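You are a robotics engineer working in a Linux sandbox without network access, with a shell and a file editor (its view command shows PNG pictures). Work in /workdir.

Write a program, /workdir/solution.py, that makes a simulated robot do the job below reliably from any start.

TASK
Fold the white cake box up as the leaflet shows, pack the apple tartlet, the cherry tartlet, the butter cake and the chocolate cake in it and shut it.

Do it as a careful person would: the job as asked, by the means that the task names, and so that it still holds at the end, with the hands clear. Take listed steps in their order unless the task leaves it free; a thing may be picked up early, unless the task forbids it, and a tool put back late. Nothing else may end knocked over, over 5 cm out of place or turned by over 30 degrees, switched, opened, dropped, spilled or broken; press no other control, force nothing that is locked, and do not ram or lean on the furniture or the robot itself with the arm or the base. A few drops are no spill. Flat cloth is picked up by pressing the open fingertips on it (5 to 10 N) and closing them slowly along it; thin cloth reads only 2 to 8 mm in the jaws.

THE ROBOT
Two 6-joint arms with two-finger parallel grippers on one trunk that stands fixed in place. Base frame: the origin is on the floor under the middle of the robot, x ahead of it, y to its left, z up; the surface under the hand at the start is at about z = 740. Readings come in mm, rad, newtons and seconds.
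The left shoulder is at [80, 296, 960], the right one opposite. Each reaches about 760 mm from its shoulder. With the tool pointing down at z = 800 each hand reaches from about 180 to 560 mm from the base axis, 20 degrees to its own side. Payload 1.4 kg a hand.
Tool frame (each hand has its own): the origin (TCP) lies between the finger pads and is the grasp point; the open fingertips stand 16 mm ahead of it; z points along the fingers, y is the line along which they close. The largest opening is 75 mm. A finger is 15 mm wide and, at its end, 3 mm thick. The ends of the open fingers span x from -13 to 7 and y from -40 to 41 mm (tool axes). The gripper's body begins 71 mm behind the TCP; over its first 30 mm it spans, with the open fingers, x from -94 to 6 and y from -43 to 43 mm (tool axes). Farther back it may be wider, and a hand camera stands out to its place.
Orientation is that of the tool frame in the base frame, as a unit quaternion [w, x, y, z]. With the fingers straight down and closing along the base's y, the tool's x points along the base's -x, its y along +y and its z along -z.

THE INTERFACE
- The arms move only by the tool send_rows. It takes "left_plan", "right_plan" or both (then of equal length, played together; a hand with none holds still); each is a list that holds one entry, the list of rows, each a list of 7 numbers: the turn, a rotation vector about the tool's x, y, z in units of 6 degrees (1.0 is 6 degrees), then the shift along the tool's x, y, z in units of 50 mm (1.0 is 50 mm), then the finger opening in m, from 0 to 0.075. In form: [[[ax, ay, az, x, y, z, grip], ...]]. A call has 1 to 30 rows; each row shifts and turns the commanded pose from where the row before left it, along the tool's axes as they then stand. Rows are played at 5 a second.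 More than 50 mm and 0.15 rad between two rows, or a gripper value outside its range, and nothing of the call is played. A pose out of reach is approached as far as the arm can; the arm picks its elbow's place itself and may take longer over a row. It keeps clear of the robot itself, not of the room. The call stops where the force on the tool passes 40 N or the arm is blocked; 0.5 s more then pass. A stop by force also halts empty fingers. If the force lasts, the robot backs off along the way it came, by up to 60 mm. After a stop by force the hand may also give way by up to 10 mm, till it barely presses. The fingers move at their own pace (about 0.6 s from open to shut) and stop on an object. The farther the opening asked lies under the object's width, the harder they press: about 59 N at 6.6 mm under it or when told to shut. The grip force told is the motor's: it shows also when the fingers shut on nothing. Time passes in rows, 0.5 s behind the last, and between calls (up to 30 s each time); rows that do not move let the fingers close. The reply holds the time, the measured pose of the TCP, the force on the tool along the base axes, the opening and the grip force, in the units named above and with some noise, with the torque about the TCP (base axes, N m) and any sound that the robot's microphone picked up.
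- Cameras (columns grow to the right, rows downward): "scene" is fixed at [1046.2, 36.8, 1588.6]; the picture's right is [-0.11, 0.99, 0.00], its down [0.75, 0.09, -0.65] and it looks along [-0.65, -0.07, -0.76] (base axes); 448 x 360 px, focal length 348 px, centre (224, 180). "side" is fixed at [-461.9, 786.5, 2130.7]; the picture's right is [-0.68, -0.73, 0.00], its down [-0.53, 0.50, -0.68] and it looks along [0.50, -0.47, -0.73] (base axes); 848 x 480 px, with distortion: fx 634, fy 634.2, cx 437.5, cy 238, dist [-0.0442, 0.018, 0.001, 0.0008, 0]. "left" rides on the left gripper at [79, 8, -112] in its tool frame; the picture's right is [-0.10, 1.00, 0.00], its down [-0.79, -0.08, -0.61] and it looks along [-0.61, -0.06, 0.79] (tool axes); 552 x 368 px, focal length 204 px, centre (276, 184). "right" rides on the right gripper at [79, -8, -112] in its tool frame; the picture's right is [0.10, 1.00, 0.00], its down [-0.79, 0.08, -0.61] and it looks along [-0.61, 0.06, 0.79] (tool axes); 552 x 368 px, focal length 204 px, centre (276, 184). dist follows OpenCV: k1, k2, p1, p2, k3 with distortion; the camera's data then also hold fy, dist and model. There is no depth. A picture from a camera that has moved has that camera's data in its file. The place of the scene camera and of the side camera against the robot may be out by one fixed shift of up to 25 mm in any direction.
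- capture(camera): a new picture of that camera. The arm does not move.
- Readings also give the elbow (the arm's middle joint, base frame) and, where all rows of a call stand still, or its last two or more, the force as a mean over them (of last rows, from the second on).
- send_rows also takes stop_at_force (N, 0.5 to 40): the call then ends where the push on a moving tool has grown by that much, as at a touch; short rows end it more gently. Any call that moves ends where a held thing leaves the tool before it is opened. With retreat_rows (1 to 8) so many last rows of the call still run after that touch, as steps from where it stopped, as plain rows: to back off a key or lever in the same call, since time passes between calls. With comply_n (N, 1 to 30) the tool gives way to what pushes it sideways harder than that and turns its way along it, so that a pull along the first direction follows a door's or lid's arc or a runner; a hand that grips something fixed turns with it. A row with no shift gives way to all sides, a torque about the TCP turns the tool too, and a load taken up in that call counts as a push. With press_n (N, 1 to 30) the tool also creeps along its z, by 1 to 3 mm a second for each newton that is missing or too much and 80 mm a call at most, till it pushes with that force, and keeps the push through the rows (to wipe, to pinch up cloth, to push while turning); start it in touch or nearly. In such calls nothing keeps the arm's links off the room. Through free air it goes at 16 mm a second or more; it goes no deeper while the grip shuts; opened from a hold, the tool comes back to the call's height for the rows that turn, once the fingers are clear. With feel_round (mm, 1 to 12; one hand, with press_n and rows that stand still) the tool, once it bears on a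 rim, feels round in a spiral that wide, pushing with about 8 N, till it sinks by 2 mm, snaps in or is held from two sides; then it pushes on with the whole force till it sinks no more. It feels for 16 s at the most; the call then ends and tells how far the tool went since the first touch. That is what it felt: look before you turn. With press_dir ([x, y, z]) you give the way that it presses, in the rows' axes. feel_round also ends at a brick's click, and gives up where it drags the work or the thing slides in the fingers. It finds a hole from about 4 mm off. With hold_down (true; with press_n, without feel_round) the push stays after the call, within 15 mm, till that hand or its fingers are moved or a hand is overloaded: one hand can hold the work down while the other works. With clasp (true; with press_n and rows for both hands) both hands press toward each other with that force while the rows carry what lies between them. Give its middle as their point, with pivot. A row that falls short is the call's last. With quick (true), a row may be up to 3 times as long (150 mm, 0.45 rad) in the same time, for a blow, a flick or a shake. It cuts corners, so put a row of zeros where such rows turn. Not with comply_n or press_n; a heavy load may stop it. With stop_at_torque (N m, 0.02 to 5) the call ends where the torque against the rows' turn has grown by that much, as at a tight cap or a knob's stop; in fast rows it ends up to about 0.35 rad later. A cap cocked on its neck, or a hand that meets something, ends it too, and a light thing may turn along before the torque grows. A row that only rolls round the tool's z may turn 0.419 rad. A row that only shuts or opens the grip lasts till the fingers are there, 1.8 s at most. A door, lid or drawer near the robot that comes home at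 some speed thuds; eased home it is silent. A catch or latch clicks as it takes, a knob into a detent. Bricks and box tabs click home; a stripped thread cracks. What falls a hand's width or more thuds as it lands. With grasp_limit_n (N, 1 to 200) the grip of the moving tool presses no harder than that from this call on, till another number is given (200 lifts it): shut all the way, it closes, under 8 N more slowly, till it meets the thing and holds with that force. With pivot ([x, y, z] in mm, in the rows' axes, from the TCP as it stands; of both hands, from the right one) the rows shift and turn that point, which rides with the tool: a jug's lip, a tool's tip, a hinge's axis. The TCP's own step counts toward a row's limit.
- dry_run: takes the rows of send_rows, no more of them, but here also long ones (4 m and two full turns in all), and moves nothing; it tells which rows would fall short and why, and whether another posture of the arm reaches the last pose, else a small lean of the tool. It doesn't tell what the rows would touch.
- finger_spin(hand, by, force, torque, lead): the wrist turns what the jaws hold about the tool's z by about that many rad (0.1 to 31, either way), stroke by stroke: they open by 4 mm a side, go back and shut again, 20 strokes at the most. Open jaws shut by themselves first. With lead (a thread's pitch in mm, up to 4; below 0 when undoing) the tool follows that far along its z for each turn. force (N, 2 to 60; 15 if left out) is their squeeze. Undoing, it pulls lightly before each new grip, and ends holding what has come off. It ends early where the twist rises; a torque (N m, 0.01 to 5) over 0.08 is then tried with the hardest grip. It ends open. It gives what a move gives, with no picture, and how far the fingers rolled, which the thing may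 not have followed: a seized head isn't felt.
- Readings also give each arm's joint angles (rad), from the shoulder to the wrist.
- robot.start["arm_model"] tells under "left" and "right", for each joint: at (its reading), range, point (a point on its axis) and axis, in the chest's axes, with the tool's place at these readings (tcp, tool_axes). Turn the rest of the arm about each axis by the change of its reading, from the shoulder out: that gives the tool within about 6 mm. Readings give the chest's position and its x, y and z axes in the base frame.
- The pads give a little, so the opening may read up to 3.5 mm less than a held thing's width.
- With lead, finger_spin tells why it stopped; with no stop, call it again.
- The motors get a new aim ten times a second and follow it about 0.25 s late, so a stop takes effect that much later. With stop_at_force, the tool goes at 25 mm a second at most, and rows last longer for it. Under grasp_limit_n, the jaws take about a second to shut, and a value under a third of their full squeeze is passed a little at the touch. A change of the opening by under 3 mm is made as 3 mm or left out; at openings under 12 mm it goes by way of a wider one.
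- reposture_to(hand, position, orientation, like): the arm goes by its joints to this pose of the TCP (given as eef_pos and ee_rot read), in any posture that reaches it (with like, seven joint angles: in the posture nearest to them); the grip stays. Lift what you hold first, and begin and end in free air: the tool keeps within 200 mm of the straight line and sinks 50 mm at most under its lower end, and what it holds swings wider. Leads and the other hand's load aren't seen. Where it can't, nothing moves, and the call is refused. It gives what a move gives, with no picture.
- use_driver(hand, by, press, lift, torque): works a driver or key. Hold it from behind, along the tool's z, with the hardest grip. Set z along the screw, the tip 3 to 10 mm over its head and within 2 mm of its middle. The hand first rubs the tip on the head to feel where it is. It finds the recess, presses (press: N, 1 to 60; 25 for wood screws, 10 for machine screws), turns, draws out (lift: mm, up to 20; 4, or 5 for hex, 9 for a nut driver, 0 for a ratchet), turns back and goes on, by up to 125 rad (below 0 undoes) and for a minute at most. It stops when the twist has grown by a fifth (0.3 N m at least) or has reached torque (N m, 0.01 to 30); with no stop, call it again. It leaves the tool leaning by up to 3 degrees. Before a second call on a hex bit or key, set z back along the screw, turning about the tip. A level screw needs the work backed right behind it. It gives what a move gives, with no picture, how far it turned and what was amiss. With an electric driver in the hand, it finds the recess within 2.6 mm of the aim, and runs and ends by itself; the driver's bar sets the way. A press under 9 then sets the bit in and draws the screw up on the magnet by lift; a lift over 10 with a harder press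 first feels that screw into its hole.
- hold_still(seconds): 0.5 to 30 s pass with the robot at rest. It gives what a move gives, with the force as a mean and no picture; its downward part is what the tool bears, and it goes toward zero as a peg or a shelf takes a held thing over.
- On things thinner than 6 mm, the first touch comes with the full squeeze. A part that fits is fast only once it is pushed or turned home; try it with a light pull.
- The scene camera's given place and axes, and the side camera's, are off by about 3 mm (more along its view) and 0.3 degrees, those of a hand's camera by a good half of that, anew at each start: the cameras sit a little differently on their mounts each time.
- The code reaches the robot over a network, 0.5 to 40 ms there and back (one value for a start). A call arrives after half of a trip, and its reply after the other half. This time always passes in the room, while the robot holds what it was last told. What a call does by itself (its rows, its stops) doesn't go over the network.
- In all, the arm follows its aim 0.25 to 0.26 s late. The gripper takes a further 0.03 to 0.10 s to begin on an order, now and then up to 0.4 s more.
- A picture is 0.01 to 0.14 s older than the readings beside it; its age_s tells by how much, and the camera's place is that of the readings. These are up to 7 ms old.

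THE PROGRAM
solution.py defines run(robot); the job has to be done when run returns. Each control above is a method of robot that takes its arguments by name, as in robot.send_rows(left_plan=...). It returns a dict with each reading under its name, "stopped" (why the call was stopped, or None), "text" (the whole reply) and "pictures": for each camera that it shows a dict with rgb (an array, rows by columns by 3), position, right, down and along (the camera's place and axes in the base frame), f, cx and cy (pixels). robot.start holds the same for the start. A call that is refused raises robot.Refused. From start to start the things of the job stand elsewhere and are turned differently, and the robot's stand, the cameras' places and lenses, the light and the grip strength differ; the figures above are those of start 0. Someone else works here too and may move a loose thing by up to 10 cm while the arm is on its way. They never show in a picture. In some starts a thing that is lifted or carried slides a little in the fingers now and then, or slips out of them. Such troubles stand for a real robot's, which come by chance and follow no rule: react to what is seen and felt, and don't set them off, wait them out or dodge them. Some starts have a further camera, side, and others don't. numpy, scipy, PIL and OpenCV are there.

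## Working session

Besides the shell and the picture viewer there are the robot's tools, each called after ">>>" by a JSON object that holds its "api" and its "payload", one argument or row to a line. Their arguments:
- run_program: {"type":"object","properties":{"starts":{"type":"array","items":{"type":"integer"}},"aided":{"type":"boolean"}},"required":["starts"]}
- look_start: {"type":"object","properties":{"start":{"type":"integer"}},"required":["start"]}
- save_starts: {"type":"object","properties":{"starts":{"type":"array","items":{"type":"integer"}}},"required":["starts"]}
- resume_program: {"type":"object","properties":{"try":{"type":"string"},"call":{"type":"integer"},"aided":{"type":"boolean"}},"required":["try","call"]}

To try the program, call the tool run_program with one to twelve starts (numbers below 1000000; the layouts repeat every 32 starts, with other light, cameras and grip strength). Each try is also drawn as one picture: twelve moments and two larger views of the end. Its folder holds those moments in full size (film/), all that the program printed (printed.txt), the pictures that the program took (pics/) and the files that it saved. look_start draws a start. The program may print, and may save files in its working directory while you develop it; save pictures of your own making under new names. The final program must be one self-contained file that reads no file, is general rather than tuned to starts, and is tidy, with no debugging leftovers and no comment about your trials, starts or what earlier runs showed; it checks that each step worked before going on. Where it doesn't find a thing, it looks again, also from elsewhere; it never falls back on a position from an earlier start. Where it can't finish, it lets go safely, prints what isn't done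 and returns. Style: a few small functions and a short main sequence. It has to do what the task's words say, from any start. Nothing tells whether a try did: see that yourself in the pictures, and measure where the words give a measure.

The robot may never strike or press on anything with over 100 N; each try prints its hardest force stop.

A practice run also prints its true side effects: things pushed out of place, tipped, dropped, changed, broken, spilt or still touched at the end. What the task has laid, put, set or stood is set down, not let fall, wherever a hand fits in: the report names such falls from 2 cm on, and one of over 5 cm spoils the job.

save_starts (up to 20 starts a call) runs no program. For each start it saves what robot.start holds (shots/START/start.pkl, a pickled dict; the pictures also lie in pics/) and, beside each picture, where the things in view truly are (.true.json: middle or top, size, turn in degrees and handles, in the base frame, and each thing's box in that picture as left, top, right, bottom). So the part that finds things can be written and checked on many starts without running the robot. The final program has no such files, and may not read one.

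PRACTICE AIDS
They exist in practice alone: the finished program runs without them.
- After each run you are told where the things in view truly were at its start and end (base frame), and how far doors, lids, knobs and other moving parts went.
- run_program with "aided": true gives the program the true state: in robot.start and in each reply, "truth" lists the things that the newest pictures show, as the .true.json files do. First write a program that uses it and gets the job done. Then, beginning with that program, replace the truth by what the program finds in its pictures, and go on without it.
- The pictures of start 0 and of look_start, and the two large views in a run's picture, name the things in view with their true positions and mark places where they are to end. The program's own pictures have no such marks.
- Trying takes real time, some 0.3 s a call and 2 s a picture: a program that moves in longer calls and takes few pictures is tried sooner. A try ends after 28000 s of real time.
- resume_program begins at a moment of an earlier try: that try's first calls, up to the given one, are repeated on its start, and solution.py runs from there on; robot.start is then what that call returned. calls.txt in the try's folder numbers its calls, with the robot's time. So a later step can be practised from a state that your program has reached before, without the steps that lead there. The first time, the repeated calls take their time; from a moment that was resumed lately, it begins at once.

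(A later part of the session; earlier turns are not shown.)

```bash
cd /workdir && cat src/a_geo.py src/b_box.py src/c_arm.py
```

```text
import collections
import contextlib
import functools
import itertools
import re

import cv2
import numpy as np
from scipy.sparse.csgraph import dijkstra
from scipy.spatial import KDTree
from scipy.spatial.distance import cdist

# Lengths are in mm, angles in degrees (joints: rad), forces in N. Poses are 4 x 4 matrices;
# the arm's kinematics and the distances also take stacks of them.
TABLE = 740.0
X, Y, Z = EYE = np.eye(3)
DOWN = np.diag([-1.0, 1, -1])
TIP = np.array([1.0, 0, 16])


class Trouble(Exception):
    """A step did not work out."""


def rot(v):
    return cv2.Rodrigues(np.asarray(v, float))[0]


def rotvec(R):
    return cv2.Rodrigues(np.ascontiguousarray(R))[0].ravel()


def turn(axis, degrees):
    return rot(np.radians(degrees) * np.asarray(axis, float))


def pose(p, R=EYE):
    T = np.eye(4)
    T[:3, :3], T[:3, 3] = R, p
    return T


def on_table(x, y, yaw=0):
    return pose([x, y, TABLE], turn(Z, yaw))


def swing(point, axis, degrees):
    """The motion that turns about an axis through a point."""
    R = turn(axis, degrees)
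    return pose((EYE - R) @ point, R)


def inv(T):
    return pose(-T[:3, :3].T @ T[:3, 3], T[:3, :3].T)


def apply(T, points):
    return np.asarray(points) @ T[:3, :3].T + T[:3, 3]


def nudge(T, v):
    return T @ pose(v[:3], rot(np.radians(v[3:6])))


def gap(A, B):
    """The nudge that takes pose A to pose B."""
    D = inv(A) @ B
    return np.r_[D[:3, 3], np.degrees(rotvec(D[:3, :3]))]


def line(A, B, step=15.0, angle=5.0):
    d = gap(A, B)
    n = int(max(np.linalg.norm(d[:3]) / step, np.linalg.norm(d[3:]) / angle)) + 1
    return [nudge(A, d * (k + 1) / n) for k in range(n)]


def square(M):
    u, _, vt = np.linalg.svd(np.array(M, float))
    return u @ vt


def unit(v):
    return np.asarray(v, float) / np.linalg.norm(v)


def wrap(degrees):
    return (degrees + 180) % 360 - 180


def tool_at(place, R, tip=TIP):
    """The tool's pose with orientation R and its point tip at the place given."""
    return pose(np.asarray(place, float) - R @ tip, R)


def backed(T, by):
    return T @ pose([0, 0, -by])


def block(T, low, high):
    """An obstacle: the cuboid between two corners in the frame T."""
    low, high = np.array(low, float), np.array(high, float)
    return np.c_[inv(T @ pose((low + high) / 2))[:3], (high - low) / 2]


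def moved(T, balls):
    """Balls (x, y, z, radius) taken along by a pose."""
    return balls @ np.swapaxes(T * np.c_[np.ones((4, 3)), [0, 0, 0, 1]], -1, -2) + T[..., None, :, 3] * [1, 1, 1, 0]


def room(balls, blocks):
    """Least distance between balls and blocks."""
    blocks, balls = np.float32(blocks).reshape(-1, 3, 5), np.float32(balls)
    x, y, z = (np.abs(balls[..., :3] @ blocks[:, k, :3].T + blocks[:, k, 3]) - blocks[:, k, 4] for k in range(3))
    deep = np.maximum(np.maximum(x, y), z)
    far = np.sqrt(sum(np.maximum(d, 0) ** 2 for d in (x, y, z))) + np.minimum(deep, 0)
    return (far - balls[..., 3:]).min((-1, -2), initial=1e3)


def apart(balls, others):
    """Least distance between two sets of balls."""
    far = cdist(balls[..., :3].reshape(-1, 3), others[:, :3]) - others[:, 3]
    return (far.min(1, initial=1e3).reshape(balls.shape[:-1]) - balls[..., 3]).min(-1)


def screwed(twist, angles):
    """The turns by these angles (rad) about the axis of a twist matrix."""
    angles = np.asarray(angles)[..., None, None]
    return np.eye(twist.shape[-1]) + np.sin(angles) * twist + (1 - np.cos(angles)) * (twist @ twist)
# The blank in its own frame: origin under the middle of the floor, x to the right side, y to the lid.
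def mirrored(half):
    return half + [(-x, y) for x, y in half[::-1]]


def blank():
    """Each panel's parent, a point and the axis of its crease, and its outline."""
    panels = {
        'floor': (None, None, None, mirrored([(86.5, -74), (86.5, 74)])),
        'front': ('floor', -74 * Y, -X, mirrored([(86.5, -121), (86.5, -74)])),
        'top': ('front', -121 * Y, -X, mirrored([(83.5, -128), (83.5, -121)])),
        'inner': ('top', -128 * Y, -X, mirrored([(30, -171.5), (31, -174.5), (64, -174.5), (65, -171.5), (81.3, -171.5), (83.7, -128)])),
        'back': ('floor', 74 * Y, X, mirrored([(86.5, 74), (86.5, 120.7)])),
        'lid': ('back', 120.7 * Y, X, mirrored([(83, 120.7), (83, 259)])),
        'flap': ('lid', 259 * Y, X, mirrored([(77.5, 259), (66, 297.5)])),
    }
    for hand, s in SIGN.items():
        side = hand + ' side'
        for name, parent, point, axis, outline in (
            (side, 'floor', s * 86.5 * X, -s * Y, [(86.5, -70.7), (134, -70.7), (134, 70.7), (86.5, 70.7)]),
            (hand + ' front ear', side, -70.7 * Y, -X, [(88.5, -129.5), (122, -129.5), (132, -111), (132, -70.7), (88.5, -70.7)]),
            (hand + ' back ear', side, 70.7 * Y, X, [(89, 70.7), (132, 70.7), (132, 105), (122, 124), (89, 124)]),
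            (hand + ' wing', 'lid', s * 82 * X, -s * Y, [(82, 124.5), (98, 133.5), (111, 150), (121.5, 170), (121.5, 237), (82, 252)]),
        ):
            panels[name] = parent, point, axis, [(s * x, y) for x, y in outline][::s]
    return panels


SIGN = {'right': 1, 'left': -1}
OPPOSITE = {'right': 'left', 'left': 'right'}
PANELS = blank()
SIDES, WINGS = ([f'{hand} {kind}' for hand in SIGN] for kind in ('side', 'wing'))
SLOTS = [[(s * 47.5 + a, -67 + b) for a, b in ((-18.3, -2.2), (-18.3, 2.2), (18.3, 2.2), (18.3, -2.2))] for s in (1, -1)]
SKIN = 1.5
MOVES = 'dx', 'dy', 'lift', 'spin', 'roll', 'pitch'


def panel_poses(box, state):
    """A state holds the creases' angles, and how the floor is moved from its place: dx, dy, lift, spin, roll (right end up), pitch (back end up)."""
    dx, dy, lift, spin, roll, pitch = (state.get(key, 0) for key in MOVES)
    poses = {'floor': box @ pose([dx, dy, lift + SKIN], turn(Z, spin)) @ swing(-86.5 * np.sign(roll) * X, -Y, roll) @ swing(-74 * np.sign(pitch) * Y, X, pitch)}
    for name, (parent, point, axis, _) in PANELS.items():
        if parent:
            poses[name] = poses[parent] @ swing(point, axis, state.get(name, 0))
    return poses


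def sweep(*stops, step=5.0):
    """The states on the way through the stops; each stop names only what changes."""
    states = [stops[0]]
    for stop in stops[1:]:
        last = states[-1]
        change = {key: stop[key] - last.get(key, 0) for key in stop}
        n = int(max(abs(by) / (3 if key in MOVES[:3] else 1) for key, by in change.items()) / step) + 1
        states += [{**last, **{key: stop[key] - by * (n - 1 - k) / n for key, by in change.items()}} for k in range(n)]
    return states


def bricks():
    """The panels as blocks in the flat blank. A wing tapers, so it takes three."""
    for name, (_, point, _, outline) in PANELS.items():
        s = np.sign(outline[0][0])
        for corners in [[(s * 82, a), (s * x, b)] for x, a, b in ((94, 127, 250), (107, 138, 245), (121.5, 160, 240))] if 'wing' in name else [outline]:
            yield name, block(np.eye(4), [*np.min(corners, 0), -SKIN], [*np.max(corners, 0), SKIN])


BRICK_NAMES, BRICKS = (np.array(column) for column in zip(*bricks()))


def panel_blocks(box, angles):
    poses = {name: inv(T) for name, T in panel_poses(box, angles).items()}
    return np.dstack([BRICKS[:, :, :4] @ [poses[name] for name in BRICK_NAMES], BRICKS[:, :, 4]])


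def finger_balls():
    balls = []
    for h, thick in ((1, 2.2), (8, 3.7), (16, 5.4), (25, 7.3), (35, 9.5), (47, 15), (60, 23), (72, 28)):
        for x in np.linspace(6 - thick / 2, min(-4 - h, 30 - 1.6 * h) + thick / 2, 2 + h // 14):
            balls += [(x, s * thick / 2, 16 - h, thick / 2) for s in (1, -1)]
    return np.array(balls)


FINGERS = finger_balls()
HAND = np.array([(79, 0, -112, 24), (42, 0, -115, 12), (12, 0, -115, 12), (-44, -38, -125, 27), (-44, 38, -125, 27), (-44, 0, -140, 34)]
                + [(x, y, -82, 17) for x in (-78, -44, -10) for y in (-28, 0, 28)], float)
JAWS = np.array([(x, s * y, z, 12) for s in (1, -1) for x, y, z in ((-86, 52, -56), (-45, 52, -42), (-4, 56, -52), (-5, 44, 8))], float)
# The links' balls: how far along the link from its joint, how far out from it, radius.
LINKS = {3: np.array([(70, 0, 34), (60, 70, 30), (83, 72, 30), (0, 0, 48)]),
         2: np.array([(220, 8, 41), (155, 30, 36), (90, 37, 42), (20, 30, 60)]),
         1: np.array([(along, 0, 42) for along in (200, 150, 100, 50, 0)])}
NO_LOAD = np.zeros((0, 4))
STAND = [block(np.eye(4), (-90, -430, 790), (165, 430, 851)), block(np.eye(4), (-120, -80, 0), (60, 80, 1600))]


class Arm:
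    """One arm: its kinematics, how far it truly is from its readings, and the rows that steer it."""

    # The unknown errors: joint offsets, sag per N m, play of the wrist, gain of two joints, base pose,
    # camera mount, and what is left over at a single picture.
    SPREAD = np.r_[1, 1.5, 1.5, 2.5, 2.5, 4, 0.07, 0.1, 0.3, 0.4, 0.3, 1.0, 0.5, 4, 4, 4, 0.6, 1, 0.3, np.repeat([1.7, 0.2, 0.9, 0.2], 3)]
    TYPICAL = np.r_[np.zeros(6), 0.03, 0.05, 0.5, 0.5, 0.25, np.zeros(20)]
    STIFFNESS = np.array([80, 80, 80, 10, 10, 10])
    MASS = np.array([0, 1.5, 1.0, 0.47, 0.37, 0.55])
    FRICTION = np.radians([0.18, 0.7, 0.5, 0.33, 0.38, 0.42])
    DROOP = np.radians([0, 0.3, -0.3, 0, 0, 0])

    def __init__(self, start, name):
        model = start['arm_model'][name]
        self.name = name
        self.used = [i for i, a in enumerate(model['axis']) if np.any(a)]
        chest = pose(start['chest position'], square(start['chest axes']).T)
        self.at, self.range, point, axis = (np.array(model[k], float)[self.used] for k in ('at', 'range', 'point', 'axis'))
        self.point, self.axis = apply(chest, point), np.array([chest[:3, :3] @ unit(a) for a in axis])
        self.point[4] = self.point[5] + self.axis[5] * (self.axis[5] @ (self.point[4] - self.point[5]))
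        self.tool = chest @ pose(model['tcp'], square(model['tool_axes']).T)
        self.twist = np.array([np.r_[np.c_[np.cross(EYE, a), np.cross(p, a)], np.zeros((1, 4))] for p, a in zip(self.point, self.axis)])
        self.shells = {joint: np.c_[self.point[joint] + link[:, :2] @ [along, np.cross(along, self.axis[joint])], link[:, 2]]
                       for joint, link in LINKS.items() for along in [unit(self.point[joint + 1] - self.point[joint])]}
        self.errors = self.TYPICAL.copy()
        self.hear(start)
        self.rebase()
        self.grip, self.load = self.width, NO_LOAD

    def links(self, q):
        """How each link has moved from where the model has it."""
        return list(itertools.accumulate(np.moveaxis(screwed(self.twist, q - self.at), -3, 0), np.matmul))

    def chain(self, q):
        """The tool's pose as it is read."""
        return self.links(q)[5] @ self.tool

    def solve(self, T):
        """The joint angles for a pose, not checked against their ranges."""
        (across, bend, roll), hats = self.axis[[1, 4, 5]], self.twist[:, :3, :3]
        out, M = hats[1] @ Z, T @ inv(self.tool)
        flat = lambda v: v @ out + 1j * v[..., 2]
        wrist = M[..., :3, :] @ np.r_[self.point[4], 1] - self.point[0]
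        yaw = np.arctan2(wrist @ across, wrist @ out) * self.axis[0, 2]
        back = screwed(hats[0], -yaw)
        R = back @ M[..., :3, :3]
        tilt = (np.arccos(roll @ across) - np.arccos(np.clip(R @ roll @ across, -1, 1))) * np.sign(hats[4] @ roll @ across)
        pitch = np.angle(flat(screwed(hats[4], tilt) @ roll) / flat(R @ roll))
        rest = screwed(hats[4], -tilt) @ screwed(hats[1], -pitch) @ R @ bend
        spin = np.arctan2(rest @ hats[4].T @ roll, rest @ bend)
        shoulder, upper, fore, last = flat(np.diff(self.point[:5], axis=0))
        reach = flat((back @ wrist[..., None])[..., 0]) - shoulder - last * np.exp(-1j * pitch)
        fold = np.arccos(np.clip((abs(reach) ** 2 - abs(upper) ** 2 - abs(fore) ** 2) / (2 * abs(upper * fore)), -1, 1)) + np.angle(fore / upper)
        lift = np.angle((upper + fore * np.exp(-1j * fold)) / reach)
        return np.angle(np.exp(1j * (self.at + np.stack([yaw, lift, fold, pitch - lift - fold, tilt, spin], -1))))

    def slack(self, q):
        """Degrees left to the nearest joint limit or to a stretched elbow."""
        return np.degrees(np.minimum(np.minimum(q - self.range[:, 0], self.range[:, 1] - q).min(-1), q[..., 2] - 0.45))

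    def levers(self, q, masses, way):
        """The torque on each joint, in N m, of forces along one direction at points (x, y, z, 1) times their size that ride on the links."""
        links = np.stack(self.links(q), -3)
        beyond = np.flip(np.cumsum(np.flip(links @ masses[..., None], -3), -3), -3)
        R, local = links[..., :3, :3], beyond[..., :3, :] - links[..., :3, 3:] * beyond[..., 3:, :]
        speeds = self.twist[:, :3, :3] @ (np.swapaxes(R, -1, -2) @ local) + self.twist[:, :3, 3:] * beyond[..., 3:, :]
        return (R @ speeds)[..., 0] @ way / 1000

    def bend(self, q, x):
        """How far the joints truly are from their readings q, given the errors x."""
        middles = np.r_[(self.point[:-1] + self.point[1:]) / 2, [apply(self.tool, [-40, 0, -100])]]
        load = self.levers(q, self.MASS[:, None] * np.c_[middles, np.ones(6)], -9.81 * Z)
        d = x[:6] + np.r_[0, x[6:10], 0] * load + np.r_[x[11], 0, 0, 0, x[12], 0] * (q - [0.5, 0, 0, 0, 1.57, 0])
        d[..., 3] += x[10] * np.tanh(load[..., 3] / 0.05)
        return np.radians(d)

    def base(self, x):
        return nudge(pose(self.point[0]), x[13:19]) @ pose(-self.point[0])

    def true(self, q=None, x=None):
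        """Where the tool truly is at the readings q."""
        q, x = self.q if q is None else q, self.errors if x is None else x
        return nudge(self.base(x) @ self.chain(q + self.bend(q, x)), x[25:31])

    def joints(self, T):
        """The readings at which the tool truly is at T."""
        x = self.errors
        real = self.solve(inv(self.base(x)) @ T @ inv(nudge(np.eye(4), x[25:31])))
        return real - self.bend(real, x)

    def balls(self, q, width, T=None):
        """As balls: the fingers with their load, the hand, the links, and all with the room that the robot keeps for open fingers."""
        T, links = self.true(q) if T is None else T, self.links(q)
        fingers = np.r_[FINGERS + np.outer(np.sign(FINGERS[:, 1]), [0, width / 2, 0, 0]), self.load]
        hand, rest = moved(T, HAND), np.concatenate([moved(links[joint], shell) for joint, shell in self.shells.items()], -2)
        return moved(T, fingers), hand, rest, np.concatenate([moved(T, JAWS), hand, rest], -2)

    def leaning(self, place, lean, yaw, way=0):
        """The orientation for fingers at a place, turned by yaw, that lean toward the arm's base or by way beside it."""
        away = np.degrees(np.arctan2(*(place - self.point[0])[1::-1]))
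        return turn(turn(Z, away + way) @ Y, -lean) @ turn(Z, away + yaw) @ DOWN

    def hear(self, reply):
        w, *v = reply[self.name + '_ee_rot']
        self.read = pose(reply[self.name + '_eef_pos'], rot(2 * np.arctan2(np.linalg.norm(v), w) * unit(v)))
        self.q = (np.array(reply[self.name + '_joint angles'])[self.used] + self.solve(self.read)) / 2
        self.width, self.force = reply[self.name + '_width'], np.array(reply[self.name + '_force'])

    def rebase(self):
        self.sent, self.aim, self.lead = self.read, self.q, np.zeros(6)

    def settle(self):
        """In free air: if the joints are not where they were sent, work out again what the robot was last told."""
        astray = np.any(np.abs(self.q - self.aim) > 2 * self.FRICTION + 0.006)
        if astray:
            self.sent = self.chain(self.q + self.lead * self.FRICTION - self.DROOP)
        return astray

    def give(self, q, push):
        """How far the joints must be sent beyond q for the tips to push as asked."""
        return self.levers(q, np.outer(np.arange(6) == 5, [*apply(self.tool, TIP), 1]), push) / self.STIFFNESS

    def lag(self, way):
        """The push along a direction that the tips lack to reach their aim."""
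        give = self.give(self.q, way)
        return (give * self.STIFFNESS) @ (self.aim - self.q) / (give ** 2 @ self.STIFFNESS)

    def strength(self, q, way):
        """The hardest push along a direction for which the robot does not yet take the arm for blocked."""
        give = self.give(q, way)
        return np.minimum(0.18 / np.abs(give).max(-1), 140 / np.linalg.norm((self.chain(q + give) - self.chain(q))[..., 3], axis=-1))

    def row(self, q, grip, push):
        """The row that takes the joints to q. It leads them by what friction holds back and by the push."""
        q = np.clip(q, *self.range.T)
        self.lead = np.clip(self.lead + (q - self.aim) / 0.006, -1, 1)
        self.aim, self.grip = q, grip
        d = gap(self.sent, self.chain(np.clip(q + self.lead * self.FRICTION - self.DROOP + self.give(q, push), *self.range.T)))
        d /= max(1, np.linalg.norm(d[:3]) / 49, np.linalg.norm(d[3:]) / 8.5)
        self.sent = nudge(self.sent, d)
        return [*map(float, d[3:] / 6), *map(float, d[:3] / 50), float(np.clip(grip, 0, 75) / 1000)]
```

```bash
cd /workdir && cat src/d_vis.py src/e_rig.py
```

```text
def rim(outline, step=4.0):
    """Points along an outline, and its direction at each."""
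    corners = np.c_[outline, np.zeros(len(outline))]
    sides = [(a, b, int(np.linalg.norm(b - a) / step)) for a, b in zip(corners, np.roll(corners, -1, 0))]
    return np.array([(a + (b - a) * (k + 0.5) / n, unit(b - a)) for a, b, n in sides for k in range(n)]).swapaxes(0, 1)


RIMS = {name: rim(panel[3]) for name, panel in PANELS.items()}
RIMS['floor'] = np.hstack([RIMS['floor'], *map(rim, SLOTS)])
CELL = 4.0
GRID = np.stack(np.meshgrid(np.arange(0, 1100, CELL), np.arange(-760, 760, CELL), [TABLE]), -1)[:, :, 0]


def blueness(rgb):
    return np.log((rgb[..., 2] + 8) / (rgb[..., 0] + 8))


def sample(image, uv, border=cv2.BORDER_REPLICATE):
    return cv2.remap(image, *np.moveaxis(uv, -1, 0).astype(np.float32), cv2.INTER_LINEAR, borderMode=border)


def grown(mask, by):
    """The mask grown by so many pixels, or shrunk if that is below 0."""
    disc = cv2.getStructuringElement(cv2.MORPH_ELLIPSE, (2 * abs(by) + 1,) * 2)
    return (cv2.dilate if by > 0 else cv2.erode)(mask.astype(np.uint8), disc) > 0


def draw(shape, panels):
    """A mask of polygons, each given as rings in pixels."""
    mask = np.zeros(shape, np.uint8)
    for rings in panels:
        cv2.fillPoly(mask, [np.int32(8 * np.clip(ring, -2e4, 2e4)) for ring in rings], 1, shift=3)
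    return mask


def faces(box, state):
    """Both faces and the middle of every panel, as rings of corners."""
    return [[apply(T, np.c_[ring, np.full(len(ring), z)]) for ring in [PANELS[name][3]] + SLOTS * (name == 'floor')]
            for name, T in panel_poses(box, state).items() for z in (-SKIN, 0, SKIN)]


class View:
    """A picture with its camera's pose, sorted by colour into the blue table and the white card."""

    def __init__(self, pic):
        self.pose = pose(pic['position'], square([pic['right'], pic['down'], pic['along']]).T)
        self.focus, self.centre = pic['f'], np.array([pic['cx'], pic['cy']]) - 0.5
        self.rgb = cv2.GaussianBlur(pic['rgb'].astype(np.float32), (0, 0), 0.7)
        self.shape, blue = self.rgb.shape[:2], blueness(self.rgb)
        self.tint = blue - np.median(np.r_[0.4, blue[(blue > 0.2) & (self.rgb[..., 2] > 70)]])
        self.table = (self.tint > -0.2) & (self.rgb[..., 2] > 60)
        self.card = (self.tint < -0.2) & (self.tint > -0.75) & (self.rgb.min(2) > 75)

    def pixels(self, points, camera=None):
        """Where points lie in the picture, for the camera's own pose or another."""
        d = apply(inv(self.pose if camera is None else camera), points)
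        return self.focus * d[..., :2] / np.maximum(d[..., 2:], 5.0) + self.centre

    def at(self, layer, points=GRID):
        """A layer of the picture as seen at points in the room; 0 outside the picture."""
        return sample(layer.astype(np.float32), np.clip(self.pixels(points), -9, 9e3), cv2.BORDER_CONSTANT)

    def silhouette(self, box, state, camera=None):
        return draw(self.shape, [[self.pixels(ring, camera) for ring in rings] for rings in faces(box, state)])

    def belies(self, box, state, camera=None):
        """Whether the table shows where the box should be."""
        inside = grown(self.silhouette(box, state, camera), -4)
        return self.table[inside].sum() > 0.04 * self.card[inside].sum() + 60

    def search(self, place, state):
        """The places where the box's shape fits the picture best, the best first."""
        evidence, eye, found = self.at(1.0 * self.card - self.table), self.pose[:3, 3], []
        cast = lambda P: (eye + (P - eye) * (eye[2] - TABLE) / (eye[2] - P[:, 2:]))[:, :2]
        for yaw in range(-180, 180, 4):
            shape = draw((201, 201), [[(cast(ring) - place[:2]) / CELL + 100 for ring in rings] for rings in faces(on_table(*place[:2], yaw), state)[1::3]]) > 0
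            inner, outer = shape & ~grown(shape, -6), grown(shape, 4) & ~shape
            fit = cv2.filter2D(evidence, -1, shape / shape.sum() + inner / inner.sum() - 2 * outer / outer.sum(), borderType=cv2.BORDER_CONSTANT)
            found.append((fit.max(), *GRID.reshape(-1, 3)[fit.argmax(), :2], yaw))
        peaks = [f for k, f in enumerate(found) if f[0] >= max(found[(k + d) % len(found)][0] for d in range(-5, 6))]
        return [np.array(f[1:]) for f in sorted(peaks, reverse=True)[:2]]

    def guess(self, box, state, loose):
        """The state with the loose panels at the angles that explain the picture best."""
        evidence = 1.0 * self.card - self.table
        for name in [*loose, *loose]:
            tries = [state] + [{**state, name: angle} for angle in range(0, 111, 6)]
            state = max(tries, key=lambda s: evidence[self.silhouette(box, s) > 0].sum() - 4 * abs(s.get(name, 0) - state.get(name, 0)))
        return state

    def cakes(self, around):
        """The warm-coloured discs of a cake's size near a point and at its height: how sure they are, how much green they have, and their places."""
        steps = np.arange(-80, 81) * 1.5
        grid = around + np.stack(np.meshgrid(steps, steps, [0]), -1)[:, :, 0]
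        rgb = self.at(self.rgb, grid)
        slope = (cv2.Sobel(np.log(rgb + 12), -1, 1, 0) + 1j * cv2.Sobel(np.log(rgb + 12), -1, 0, 1)) ** 2
        edge, near = slope.sum(2) / (np.abs(slope).sum(2) + 0.3), steps[60:101] + 1j * steps[60:101, None]
        ring, disc = np.exp(2j * np.angle(near) - (np.abs(near) - 25) ** 2 / 4), np.abs(near) < 21
        over = lambda layer, kernel: cv2.filter2D(np.float32(layer), -1, kernel, borderType=cv2.BORDER_CONSTANT)
        fit = sum(over(part(edge), part(ring) / np.abs(ring).sum()) for part in (np.real, np.imag))
        warm, green = (over(layer, disc / disc.sum()) for layer in (rgb[..., 0] > 1.2 * rgb[..., 2], rgb[..., 1]))
        peaks = (fit > 0.36) & (warm > 0.6) & (fit == cv2.dilate(fit, np.ones((25, 25))))
        return list(zip(fit[peaks], green[peaks], grid[peaks]))

    def outline(self, camera, state):
        """The points of the panels' rims that lie on the box's silhouette: panel, places in it, outward directions in the picture."""
        mask, found = 255 * self.silhouette(np.eye(4), state, camera), []
        for (name, T), face in itertools.product(panel_poses(np.eye(4), state).items(), (SKIN * Z, -SKIN * Z)):
            (P, along), C = RIMS[name], inv(T) @ camera
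            uv, ahead, inward, behind = (self.pixels(P + face + d, C) for d in (0, along, np.cross(Z, along), -2 * face))
            out = (ahead - uv)[:, ::-1] * (1, -1) / (np.linalg.norm(ahead - uv, axis=1)[:, None] + 1e-9)
            out *= np.sign(np.sum(out * (uv - inward), 1))[:, None]
            ok = (apply(inv(C), P)[:, 2] > 30) & np.all((uv > 4) & (uv + 5 < self.shape[::-1]), 1) & (np.sum(out * (uv - behind), 1) >= 0)
            ok &= sample(mask, (uv + 2.2 * out)[None])[0] < 60
            if ok.any():
                found.append((name, P[ok] + face, out[ok]))
        return found

    def edges(self, uv, out, reach):
        """How far out from each point the best step from card to table lies, and whether there is one."""
        steps = np.arange(-reach - 3, reach + 3.01, 0.5)
        rgb = sample(self.rgb, uv[:, None] + out[:, None] * steps[:, None])
        inner, outer, slope = rgb[:, :-12], rgb[:, 12:], rgb[:, 5:-7, 0] - rgb[:, 7:-5, 0]
        ok = (blueness(outer) - blueness(inner) > 0.15) & (inner[..., 0] > np.maximum(1.15 * outer[..., 0], 60))
        ok &= (outer[..., 2] > 0.25 * inner[..., 2]) & (inner[..., 2] > 0.75 * inner[..., 0])
        score = ok * slope * (1 - 0.5 * (steps[6:-6] / reach) ** 2)
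        i, k = np.arange(len(uv)), np.clip(score.argmax(1), 1, score.shape[1] - 2)
        a, b, c = (slope[i, k + d] for d in (-1, 0, 1))
        return steps[6 + k] + np.clip(0.25 * (a - c) / np.minimum(a - 2 * b + c, -1e-3), -0.5, 0.5), score[i, k] > 6

    def fit(self, camera, cover, state, free, reaches):
        """Lay the model's outline on the picture's. Given are the camera's pose in the box's frame with its covariance, and
        the spreads of the angles to be measured. Returns the camera's nudge, its covariance and the new state, or None."""
        prior = np.diag(np.r_[np.zeros(6), 1 / np.square(list(free.values()))])
        prior[:6, :6] = np.linalg.inv(cover)
        guess = lambda x: (nudge(camera, x), {**state, **{name: state.get(name, 0) + by for name, by in zip(free, x[6:])}})

        def where(x):
            C, angles = guess(x)
            poses = panel_poses(inv(C), angles)
            return self.pixels(np.vstack([apply(poses[name], P) for name, P, _ in points]), np.eye(4))

        x = np.zeros(len(prior))
        for reach in reaches:
            points = self.outline(*guess(x))
            if not points:
                return None
            out, uv, dx = np.vstack([p[2] for p in points]), where(x), 0 * x
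            off, seen = self.edges(uv, out, reach)
            J = np.stack([np.sum((where(x + 0.05 * e) - uv) * out, 1) / 0.05 for e in np.eye(len(x))], 1)
            for k in range(8):
                weight = 0.5 * seen / (1 + ((off - J @ dx) / max(0.6, reach / (2 + k))) ** 2)
                H = (J.T * weight) @ J + prior
                dx = np.linalg.solve(H, (J.T * weight) @ off - prior @ x)
            x = x + dx
        good = np.sum(seen & (np.abs(off - J @ dx) < 1.2))
        self.stats = good, seen.sum(), len(seen)
        if good >= max(30, 0.7 * seen.sum(), 0.15 * len(seen)):
            return x[:6], np.linalg.inv(H)[:6, :6], guess(x)[1]


NO_PUSH = np.zeros(3)
TOP = block(np.eye(4), (100, -2000, 600), (2000, 2000, TABLE))
AMPLE = 20.0
NEAR, FAR = (12, 8, 5, 3, 3), (24, 16, 10, 6, 4, 3)


class Rig:
    """Both arms, what is known of the box and of the things round it, and moves that keep clear of them."""

    def __init__(self, robot):
        self.robot = robot
        self.arms = [Arm(robot.start, name) for name in SIGN]
        self.place, self.angles = np.array([420.0, 0, 0]), {}
        self.table, self.tall, self.low = None, [], []
        self.cover = np.diag(np.r_[99, 99, 30, Arm.SPREAD, Arm.SPREAD] ** 2)
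        self.holder, self.clicks = None, 0
        self.random = np.random.default_rng(0)

    @property
    def box(self):
        return on_table(*self.place)

    def other(self, arm):
        return self.arms[arm is self.arms[0]]

    def scene(self, without=(), box=None, **angles):
        """The box's panels as blocks, with some creases at other angles."""
        blocks = panel_blocks(self.box if box is None else box, {**self.angles, **angles})
        return blocks, blocks[[name not in without for name in BRICK_NAMES]]

    def margin(self, arm, q, width, scene, others=NO_LOAD, T=None):
        """How freely the arm stands at q, in mm; below 0 it cannot stand there."""
        fingers, hand, links, hull = arm.balls(q, width, T)
        things = [*STAND, *self.tall, *self.low]
        own = np.linalg.norm(hand[..., None, :3] - links[..., None, 4:, :3], axis=-1) - hand[..., 3:] - links[..., None, 4:, 3]
        return np.min([2.5 * arm.slack(q), room(hull[..., len(JAWS):, :], [TOP, *things, *scene[0]]) - 5, room(fingers, things) - 3,
                       4 * room(fingers, scene[1]), 4 * ((fingers[..., 2] - fingers[..., 3]).min(-1) - TABLE + 7),
                       own.min((-1, -2)) + 10, room(hull, STAND) - 10, apart(hull, others) - 15], 0)

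    def body(self, arm, q=None):
        return arm.balls(arm.aim if q is None else q, 0)[3]

    def swept(self, option):
        """The balls of an option's arm at all its stations: where they are, and where they are sent to make their push."""
        arm, _, stations = option[:3]
        qs = arm.joints(np.array([station[0] for station in stations]))
        sent = [q + arm.give(q, station[3]) if station[3:] else q for q, station in zip(qs, stations)]
        return self.body(arm, np.array([qs, sent])).reshape(2, -1, 4)

    def ranked(self, options, others=NO_LOAD, least=0):
        """Those options (arm, cost, [(pose, opening, scene)], details) that have the least margin asked, with their scores, the best first."""
        options, groups = list(options), collections.defaultdict(list)
        margins = np.full(len(options), AMPLE)
        for k, (arm, _, stations, *_) in enumerate(options):
            for T, width, scene, *_ in stations[-1:] + stations[:-1]:
                groups[arm, width, id(scene)].append((k, T, scene))
        for (arm, width, _), group in groups.items():
            if alive := [(k, T) for k, T, _ in group if margins[k] >= least]:
                ks, T = map(np.array, zip(*alive))
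                q = arm.joints(T)
                margin = 2.5 * arm.slack(q)
                if (within := margin >= least).any():
                    margin[within] = self.margin(arm, q[within], width, group[0][2], others, T[within])
                np.minimum.at(margins, ks, margin)
        return sorted(((margin - option[1], option) for margin, option in zip(margins, options) if margin >= least), key=lambda pair: -pair[0])

    def hear(self, reply):
        self.clicks += str(reply.get('heard')).count('click')
        for arm in self.arms:
            arm.hear(reply)

    def wait(self, seconds):
        self.hear(self.robot.hold_still(seconds=seconds))

    def play(self, plans, **options):
        """Run each arm in plans through its steps (joint angles, opening, push); tell whether all were played."""
        while all(plans.values()):
            sent, rows = {arm: [(arm.sent, arm.aim)] for arm in plans}, {arm: [] for arm in plans}
            for arm, steps in plans.items():
                for step in steps[:30]:
                    rows[arm].append(arm.row(*step))
                    sent[arm].append((arm.sent, arm.aim))
            self.reply = self.robot.send_rows(**{arm.name + '_plan': [rows[arm]] for arm in plans}, **options)
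            self.hear(self.reply)
            short = re.search(r'row (\d+).*short by ([\d.]+) mm', ' '.join(str(self.reply[key]) for key in self.reply if 'out of reach' in key))
            done = 30
            if self.reply['stopped']:
                log('STOP', self.reply['stopped'])
                for arm in plans:
                    arm.rebase()
                slid = re.search(r'row (\d+).*left the tool', self.reply['stopped'])
                if slid and len(arm.load):
                    arm.load = NO_LOAD
                    return False
                if not slid:
                    return False
                done = int(slid[1]) - 1
            elif short:
                log('SHORT', short[0])
                for arm in plans:
                    (before, arm.aim), (after, _) = sent[arm][int(short[1]) - 1:][:2]
                    step = gap(before, after)
                    arm.sent = nudge(before, step * max(0, 1 - float(short[2]) / (np.linalg.norm(step[:3]) + 0.1)))
                return False
            plans = {arm: steps[done:] for arm, steps in plans.items()}
        return True

    def together(self, moves, **options):
        """Move each arm in moves through its (poses, openings, pushes)."""
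        plans = {arm: list(zip(arm.joints(np.array(poses)), np.broadcast_to(arm.grip if grip is None else grip, len(poses)), np.broadcast_to(push, (len(poses), 3))))
                 for arm, (poses, grip, push) in moves.items()}
        if not self.play(plans, **options):
            raise Trouble('an arm was stopped')

    def move(self, arm, poses, grip=None, push=NO_PUSH, **options):
        self.together({arm: (poses, grip, push)}, **options)

    def go(self, arm, T, grip=None, push=NO_PUSH, step=15.0, **options):
        self.move(arm, line(arm.true(arm.aim), T, step), grip, push, **options)

    def route(self, arm, goal, width):
        """Joint angles along a free way to the goal: straight if possible, else by way of higher places."""
        scene, others, ends = self.scene(), self.body(self.other(arm)), np.array([arm.aim, goal])
        places, leeway = arm.true(ends)[:, :3, 3], np.minimum(self.margin(arm, ends, width, scene, others), 15) - 2

        def leg(a, b):
            n = int(max(np.abs(b - a).max() / 0.12, np.abs(b - a)[:5].sum() / 0.16, np.abs(b - a)[:3].sum() / 0.075)) + 1
            return np.r_[np.linspace(a, b, n + 1)[1:], [b]]

        def via(q, reach):
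            T = pose(self.random.normal([-0.2 * reach, 0, reach], reach / 3)) @ arm.true(q)
            return arm.joints(nudge(T, np.r_[0, 0, 0, self.random.normal(0, reach / 8, 3)]))

        for attempt in range(300):
            a, b = (via(q, self.random.uniform(40, 90 + attempt % 150 * 3)) for q in ends)
            stops = np.array([arm.aim, *([], [b], [a], [a, b])[min(attempt, 3)], goal])
            if arm.slack(stops[1:-1]).min(initial=9) > 3:
                qs = np.vstack([leg(*pair) for pair in zip(stops, stops[1:])])
                wanted = np.minimum((leeway + 0.2 * cdist(arm.true(qs)[:, :3, 3], places)).min(1), 2.5 * arm.slack(qs) - 0.1)
                if np.all(self.margin(arm, qs, width, scene, others) >= np.minimum(wanted, 35 if attempt < 150 else 10)):
                    return qs
        raise Trouble(f'no free way for the {arm.name} arm')

    def travel(self, arm, T, grip=None):
        grip = arm.grip if grip is None else grip
        if not self.play({arm: [(q, grip, NO_PUSH) for q in self.route(arm, arm.joints(T), grip)]}):
            raise Trouble(f'the {arm.name} arm was stopped on its way')
        if arm.settle():
            log('RESYNC', arm.name, np.degrees(arm.q - arm.aim))
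            self.play({arm: [(arm.aim, grip, NO_PUSH)] * 2})

    def park(self, arm):
        home = tool_at([270, -300 * SIGN[arm.name], TABLE + 190], DOWN)
        if np.abs(arm.joints(home) - arm.aim).max() > 0.05:
            self.travel(arm, home)

    def make_room(self, arm):
        """Park an arm; if the other is in its way, that one first."""
        try:
            self.park(arm)
        except Trouble:
            self.park(self.other(arm))
            self.park(arm)

    def clear(self):
        for arm in self.arms:
            self.make_room(arm)

    def snap(self, arm):
        """A view from a hand's camera, placed where that truly is."""
        reply = self.robot.capture(camera=arm.name)
        self.truth = reply.get('truth')
        view = View(reply['pictures'][arm.name]); self.last = view
        view.arm, view.mount, view.pic = arm, inv(arm.read) @ view.pose, reply['pictures'][arm.name]
        arm.errors[25:] = 0
        view.pose = nudge(arm.true() @ view.mount, arm.errors[19:25])
        return view

    def match(self, view, place, drift, free, reaches):
        """Fit the box to a view, and learn from that where the box, its free panels and the arm are. Tells whether it fitted."""
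        arm, n, cover = view.arm, len(Arm.SPREAD), self.cover.copy()
        own = np.arange(n) + 3 + n * self.arms.index(arm)
        cover[own[25:]] = cover[:, own[25:]] = 0
        cover[own[25:], own[25:]] = Arm.SPREAD[25:] ** 2
        cover[:3, :3] += np.diag(np.square([drift[0], drift[0], drift[1]]))
        camera = lambda x: inv(on_table(*x[:3])) @ nudge(arm.true(x=x[own]) @ view.mount, x[own[19:25]])
        x = np.r_[place, self.arms[0].errors, self.arms[1].errors]
        C, J = camera(x), np.zeros((6, len(x)))
        for i in (0, 1, 2, *own):
            J[:, i] = gap(C, camera(x + 0.01 * (np.arange(len(x)) == i))) / 0.01
        S = J @ cover @ J.T
        fit = view.fit(C, S, self.angles, free, reaches)
        record(self, view, C, S, free, fit)
        if not fit or view.belies(inv(nudge(C, fit[0])), fit[2], np.eye(4)):
            return False
        shift, spread, self.angles = fit
        K = cover @ J.T @ np.linalg.inv(S)
        x += K @ shift
        x += K @ gap(camera(x), nudge(C, shift))
        self.cover = cover - K @ (S - spread) @ K.T
        self.place, self.arms[0].errors, self.arms[1].errors = x[:3], x[3:3 + n], x[3 + n:]
        view.pose = self.box @ camera(x)
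        return True

    def look(self, arm, drift=(0.5, 0.2), free={}):
        """Check the box from where the hand is. It may have moved by about so many mm and degrees."""
        view = self.snap(arm)
        view.fitted = self.match(view, self.place, drift, free, NEAR)
        if not view.fitted and view.belies(self.box, self.angles):
            raise Trouble('the box is not as expected')
        return view

    def confirm(self, arm, panel, least, spread):
        """See that a panel, just let go, stays up."""
        view = self.look(arm, (2, 1), {panel: spread})
        if not view.fitted or min(self.angles[panel], view.guess(self.box, self.angles, [panel])[panel]) < least:
            raise Trouble(f'the {panel} is not seen to stay up')

    def search(self, arm, loose):
        """Find the box wherever it is in the hand's picture, and however its loose panels stand."""
        view, angles = self.snap(arm), self.angles
        known = [(self.place, (5, 2))] * (self.table is not None)
        for place, drift in known + [(place, (60, 15)) for place in view.search(self.place, angles)]:
            self.angles = view.guess(on_table(*place), angles, loose)
            if self.match(view, place, drift, dict.fromkeys(loose, 8), FAR):
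                return view
        self.angles = angles
```

```bash
cd /workdir && cat src/f_find.py src/g_plan.py
```

```text
def viewing(rig, arm, target, distance, yaw):
    """Ways to look at a point from that far, with the hand turned by about yaw from the way to its base."""
    sight, scene = turn(Y, -14) @ Z, rig.scene()
    for lean, more, extra in itertools.product(range(0, 51, 10), (0, -20, 20), (0, 50, 100)):
        R = arm.leaning(target, lean, yaw + more)
        yield arm, lean / 5 + abs(more) / 10 + extra / 20, [(tool_at(target, R, HAND[0, :3] + (distance + extra) * sight), 75, scene)]


def face(rig, arm, target, distance, yaw=0):
    """Turn a hand's camera on a point of the table, if there is a way."""
    best = rig.ranked(viewing(rig, arm, np.r_[target[:2], TABLE], distance, yaw), rig.body(rig.other(arm)))
    if best:
        rig.travel(arm, best[0][1][2][0][0], 75)
    return bool(best)


def sight(rig, arm, loose):
    """A view of the whole box. If the box is not found, the hand looks from other places."""
    for shift, yaw in (((0, 0), 0), ((0, 0), 40), ((0, 160), -20), ((0, -160), 20), ((120, 0), -40)):
        view = face(rig, arm, rig.place[:2] + shift, 320, yaw) and rig.search(arm, loose)
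        if view:
            return view
    raise Trouble('the box is not to be seen')


def chart(rig, views):
    """Map the table and what stands on it: that is wherever no view shows the table or the box."""
    free = sum(view.at(grown(grown(view.table, -1), 1) | grown(view.silhouette(rig.box, rig.angles), 3)) for view in views) > 0.5
    outlines = lambda mask: [np.float32(CELL * ring[:, 0] + GRID[0, 0, :2]) for ring in cv2.findContours(np.uint8(mask), cv2.RETR_EXTERNAL, cv2.CHAIN_APPROX_SIMPLE)[0]]
    first = rig.table is None
    if first:
        rig.table = cv2.convexHull(max(outlines(grown(free, -4)), key=cv2.contourArea))[:, 0]
    taken = draw(free.shape, [[(rig.table - GRID[0, 0, :2]) / CELL]]) & ~free
    warm = sum(view.at((view.tint < -0.95) & (view.rgb[..., 0] > 70)) for view in views) > 0.5
    rig.low = []
    for ring in outlines(grown(grown(taken, -4), 4)):
        centre, size, yaw = cv2.minAreaRect(ring)
        if np.prod(size) < 5e4 and warm[draw(free.shape, [[(ring - GRID[0, 0, :2]) / CELL]]) > 0].mean() > 0.2:
            rig.low.append(block(on_table(*centre, yaw), np.r_[size, 0] / -2 - (3, 3, 0), np.r_[size, 56] / 2 + (3, 3, 0)))
        elif first and np.prod(size) > 2e4:
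            corners = cv2.approxPolyDP(ring, 12, True)[:, 0]
            walls = [block(on_table(*a, np.degrees(np.arctan2(*(b - a)[::-1]))), (0, -5, 0), (np.linalg.norm(b - a), 5, 300)) for a, b in zip(corners, np.roll(corners, -1, 0))]
            rig.tall += [wall for wall in walls if room(np.array([[350, y, TABLE, 0] for y in (-150, 0, 150)]), wall) < 450]


def survey(rig, loose=()):
    """Find the box and chart the table. The first time, more views also teach how the arms differ from their readings."""
    rig.clear()
    views = []
    for arm in rig.arms:
        views.append(sight(rig, arm, loose))
        beside = (470, -320 * SIGN[arm.name])
        for target, distance, yaw in [(rig.place, 220, 55), (rig.place, 220, -55)] * (rig.table is None) + [(beside, 340, 0)]:
            if face(rig, arm, target, distance, yaw):
                views.append(rig.snap(arm))
                rig.match(views[-1], rig.place, (0.5, 0.2), {}, FAR)
        rig.park(arm)
        views.append(rig.snap(arm))
    chart(rig, views)
    note_views(rig, views)


def spot_cakes(rig):
    """Look into the box and at the low things, if need be from more sides. Returns the cakes' tops: those on the left first, and there the lighter."""
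    found, places = [], [np.r_[rig.place[:2], TABLE + 21]] + [np.r_[-b[:, 3] @ b[:, :2], TABLE + 26] for b in rig.low]
    for yaw in (0, 60, -60):
        for place in places:
            arm = rig.arms[int(place[1] > 0)]
            rig.make_room(rig.other(arm))
            if face(rig, arm, place, 250, yaw):
                found += rig.snap(arm).cakes(place); note_cake(rig, rig.last, place)
        cakes = []
        for sure, green, top in sorted(found, key=lambda cake: -cake[0]):
            if sure > 0.42 and all(np.linalg.norm(top - other) > 42 for *_, other in cakes):
                cakes.append((top[1] < rig.place[1], -green, top))
        log('cakes seen', *[(round(float(f[0]), 2), f[2][:2].round()) for f in found])
        if len(cakes) >= 4:
            return [top for *_, top in sorted(cakes[:4], key=lambda cake: cake[:2])]
    raise Trouble('not all four cakes are to be seen')




STRADDLE = 34.0
KEEPS = 0.59  # The part of its greatest bend that a crease keeps.
DOUBLE = 'front', 'top', 'inner', 'right front ear', 'left front ear'


def facing(normal, along, lean, flip):
    """A tool orientation that closes along normal and points along the other direction, leaned round normal."""
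    y = flip * unit(normal)
    z = turn(unit(normal), lean) @ unit(along - y * (y @ along))
    return np.c_[np.cross(y, z), y, z]


def steer(rig, arm, rows):
    """Play rows of a pose and a push, both in the box's frame, and perhaps an opening."""
    poses, pushes, *widths = zip(*rows)
    rig.move(arm, [rig.box @ T for T in poses], *widths, push=np.array(pushes) @ rig.box[:3, :3].T)


def pressing(rig, spots, force, option):
    """Ways for the other hand's shut fingers to hold the box down at one of the spots, well away from what the option raises."""
    arm, blocks = rig.other(option[0]), np.unique(np.vstack([station[2][0] for station in option[2][::2]]), axis=0)
    wide, now = blocks.copy(), rig.scene()
    wide[np.abs(wide[:, 2, 2]) < 0.97, :, 4] += 7
    scene, places = (blocks, wide), apply(rig.box, np.c_[spots, np.full(len(spots), 3)])
    turns = [(lean, arm.leaning(places.mean(0), lean, yaw, way)) for lean in (0, 20, 35) for way in (0, -35, 35, -70, 70)[:1 + lean] for yaw in range(-90, 91, 45)]
    leans, poses = map(np.array, zip(*((lean, tool_at(place + 5 * abs(R[2, 0]) * Z, R)) for place in places for lean, R in turns)))
    for lean, T, able in zip(leans, poses, np.minimum(force, arm.strength(arm.joints(poses), -Z))):
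        if able > 0.75 * force:
            yield arm, lean / 20 + force - able, [(pose(45 * Z) @ T, 0, now), (pose(6 * Z) @ T, 0, scene, -able * Z)], inv(rig.box) @ T, able


def best_pair(rig, options, holds, least):
    """The best option for one hand that leaves room for one of the holds of the other, and that hold."""
    best, top, known, swept = None, -np.inf, {}, {}
    for score, option in rig.ranked(options, least=least)[:16]:
        arm, own = option[0], rig.swept(option)
        if arm not in known:
            known[arm] = rig.ranked((hold for hold in holds(option) if hold[0] is not arm), least=least)
        for other, hold in itertools.takewhile(lambda pair: min(score, pair[0] - option[1]) > top + 1, known[arm]):
            if id(hold) not in swept:
                swept[id(hold)] = rig.swept(hold)
            balls, sent = swept[id(hold)]
            margin = apart(balls, own[0]) - 15
            worth = min(score, other - option[1], margin - option[1] - hold[1])
            if margin >= least and worth > top and min(apart(sent, own[1]), room(sent, STAND)) > 18:
                best, top = (option, hold), worth
    return best


def let_go(rig):
    """Lift the hand that holds the box down."""
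    arm, rig.holder = rig.holder, None
    if arm:
        rig.go(arm, arm.true(arm.aim))
        rig.go(arm, pose(45 * Z) @ arm.true(arm.aim))


def held_down(rig, what, ways, spots, force, wishes):
    """Pick one of the ways to do a step, and let the other hand hold the box down at one of the spots."""
    holds = functools.partial(pressing, rig, spots, force)
    option, (holder, _, _, G, force) = arrange(rig, what, lambda least: best_pair(rig, ways(), holds, least), wishes)
    rig.make_room(option[0])
    rig.travel(holder, pose(45 * Z) @ rig.box @ G, 0)
    rig.look(holder)
    rig.holder = holder
    steer(rig, holder, [(pose(up * Z) @ G, NO_PUSH) for up in (35, 25, 16, 9, 4, 1, 0)] + [(G, -part * force * Z) for part in (0.1, 0.25, 0.45, 0.65, 0.85, 1)])
    return option


def pinching(rig, panel, spots, leans, states, now=None, width=STRADDLE):
    """Ways to pinch a panel and follow it through the states. Shutting the fingers twists it to the first of them."""
    now, words = now or rig.angles, panel.split()
    ahead, parts = abs(states[0].get(panel, 0) - now.get(panel, 0)), DOUBLE if panel == 'front' else [panel]
    mirror = [SIGN.get(words[0], 1), -1 if 'front' in words else 1, 1]
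    picks = [states[k] for k in np.unique(np.linspace(0, len(states) - 1, 6).astype(int))]
    frames = [(panel_poses(rig.box, state)[panel], rig.scene(parts, **state)) for state in picks]
    now, scene = panel_poses(rig.box, now)[panel], rig.scene(parts, **now)
    square_on, width = np.cross(PANELS[panel][2], Z), width + 0.5 * ahead
    for spot, lean, flip in itertools.product(spots, leans, (1, -1)):
        spot = np.r_[spot, 0][:3] * mirror
        G = tool_at(spot, facing(Z, square_on, lean, flip))
        T = tool_at(apply(now, spot), (frames[0][0] @ G)[:3, :3])
        stations = [(backed(T, by), width, scene) for by in (45, 0)] + [(P @ G, 3, scene) for P, scene in frames]
        for arm in rig.arms:
            yield arm, ahead / 8, stations, panel, G, states


def pinch(rig, grasp, loose):
    """Come up to a panel, measure the loose angles unless that is None, and shut the fingers on it."""
    arm, _, stations, panel, G, states = grasp
    rig.travel(arm, *stations[0][:2])
    if loose is not None:
        rig.look(arm, free=loose)
    spot = apply(panel_poses(rig.box, rig.angles)[panel] @ G, TIP)
    twisted = {**rig.angles, panel: max(rig.angles.get(panel, 0), states[0].get(panel, 0))}
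    end = panel_poses(rig.box, twisted)[panel] @ G
    T = tool_at(spot, end[:3, :3])
    shut = line(T, end, 6)
    rig.move(arm, line(arm.true(arm.aim), backed(T, 35)) + line(backed(T, 35), T, 8))
    rig.move(arm, shut + shut[-1:] * 3, np.r_[np.linspace(arm.grip, 14, len(shut)), 0, 0, 0]); peek(rig, 'pinched', arm)
    if arm.width < 1:
        raise Trouble(f'missed the {panel}')
    rig.angles, arm.bite = twisted, inv(panel_poses(rig.box, twisted)[panel]) @ arm.true()


def follow(rig, grasp, *stops, push=NO_PUSH, helper=None):
    """Take the pinched panel through the stops. A push given as a number is square to the lid."""
    states = sweep(rig.angles, *stops)
    frames = [panel_poses(rig.box, state) for state in states]
    push = np.array([push * F['lid'][:3, 2] for F in frames]) if np.isscalar(push) else push
    rig.together({way[0]: ([F[way[3]] @ way[4] for F in frames], None, force) for way, force in ((grasp, push), (helper, -0.5 * push - 2 * Z)) if way})
    rig.angles = states[-1]


def carried(rig, grasp):
    """Update the box's place and pitch from where the hand that pinches it has got to."""
    arm, _, _, panel, _, _ = grasp
    poses = panel_poses(rig.box, rig.angles)
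    floor = arm.true() @ inv(arm.bite) @ inv(poses[panel]) @ poses['floor']
    yaw = np.degrees(np.arctan2(floor[1, 0], floor[0, 0]))
    rig.place = np.r_[(apply(floor, -74 * Y) + turn(Z, yaw) @ (74 * Y))[:2], rig.place[2] + wrap(yaw - rig.place[2])]
    pitched = {'pitch': np.degrees(np.arcsin(floor[2, 1]))} if rig.angles.get('pitch') else {}
    rig.angles = {name: a for name, a in rig.angles.items() if name in PANELS} | pitched


def release(rig, arm, width=STRADDLE, **options):
    T = arm.true(arm.aim)
    rig.move(arm, [T] * 2 + line(T, backed(T, 45)), width, **options)


PLACES = np.array(list(itertools.product(range(280, 561, 20), range(-200, 201, 25), range(-180, 180, 10))), float)


def stretched(places):
    """Places (x, y, yaw) as points that lie as far apart as the box has to move between them."""
    x, y, yaw = np.transpose(places)
    return np.c_[x, y, 130 * np.cos(np.radians(yaw)), 130 * np.sin(np.radians(yaw))]


def free(rig, places):
    """At which places the blank lies well on the table and clear of the things round it. Near its own place it may be as close to them as now."""
    points = np.vstack([apply(T, RIMS[name][0][::3]) for name, T in panel_poses(np.eye(4), rig.angles).items()])
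    balls, things, places = np.c_[points, np.zeros(len(points))], [*STAND, *rig.tall, *rig.low], np.r_[[rig.place], places]
    gaps = np.array([min(room(moved(on_table(*place), balls), things), cv2.pointPolygonTest(rig.table, place[:2], True) - 45) for place in places])
    return (gaps > np.minimum(12, gaps[0] - 2 + 0.1 * cdist(stretched(places), stretched(places[:1]))[:, 0]))[1:]


def way_to(rig, wishes, good):
    """A chain of free places back to the box's own from one that is good, sought near those wished for and their mirror images."""
    places = np.r_[[rig.place], PLACES[free(rig, PLACES)]]
    points, wishes = stretched(places), stretched(wishes + [(x, -y, -180 - yaw) for x, y, yaw in wishes])
    far, before = dijkstra(KDTree(points).sparse_distance_matrix(KDTree(points), 42), indices=0, return_predecessors=True)
    order = np.argsort(0.15 * far + cdist(points, wishes, 'seuclidean', V=(1, 3, 1, 1)).min(1))
    try:
        for k in [k for k in order if 0 < far[k] < np.inf][:400]:
            rig.place = places[k]
            if good():
                return places[list(itertools.takewhile(bool, itertools.accumulate(before, lambda k, _: before[k], initial=k)))]
    finally:
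        rig.place = places[0]
    raise Trouble('no good place for the box')


def shifted(rig, place):
    dx, dy = (inv(rig.box) @ on_table(*place))[:2, 3]
    return {'dx': dx, 'dy': dy, 'spin': wrap(place[2] - rig.place[2])}


def drag(rig, chain):
    """Drag the box by a side straight to the first place of the chain that it can be brought to. Returns the places before that."""
    sides = [side for side in SIDES if rig.angles.get(side, 0) > 60]
    for n, goal in enumerate(chain):
        states = sweep(rig.angles, shifted(rig, goal))
        ways = (way for side in sides for way in pinching(rig, side, [(116, y) for y in (-35, 0, 35)], range(-40, 41, 10), states))
        if free(rig, np.linspace(rig.place, np.r_[goal[:2], rig.place[2] + states[-1]['spin']], len(states))).all() and (best := rig.ranked(ways)):
            log('plan move', rig.place.round(), goal)
            grasp = best[0][1]
            rig.make_room(rig.other(grasp[0]))
            pinch(rig, grasp, {grasp[3]: 3})
            follow(rig, grasp, shifted(rig, goal))
            carried(rig, grasp)
            release(rig, grasp[0])
            rig.look(grasp[0], (4, 2)); peek(rig, 'moved', grasp[0])
            return chain[:n]
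    raise Trouble('no way to drag the box')


def arrange(rig, what, plan, wishes):
    """The plan for a step, after moving the box if there is none where it is now. A plan is asked for with the least margin that it must have."""
    for now, there in ((0, 2), (-2, 4), (-3, 6)):
        if found := plan(now):
            log('plan', what, *[(o[0].name, round(o[1], 1)) for o in found if len(o) > 3])
            return found
        chain = way_to(rig, wishes, lambda: plan(there))
        while len(chain):
            chain = drag(rig, chain)
    raise Trouble(f'no way to {what}')
```

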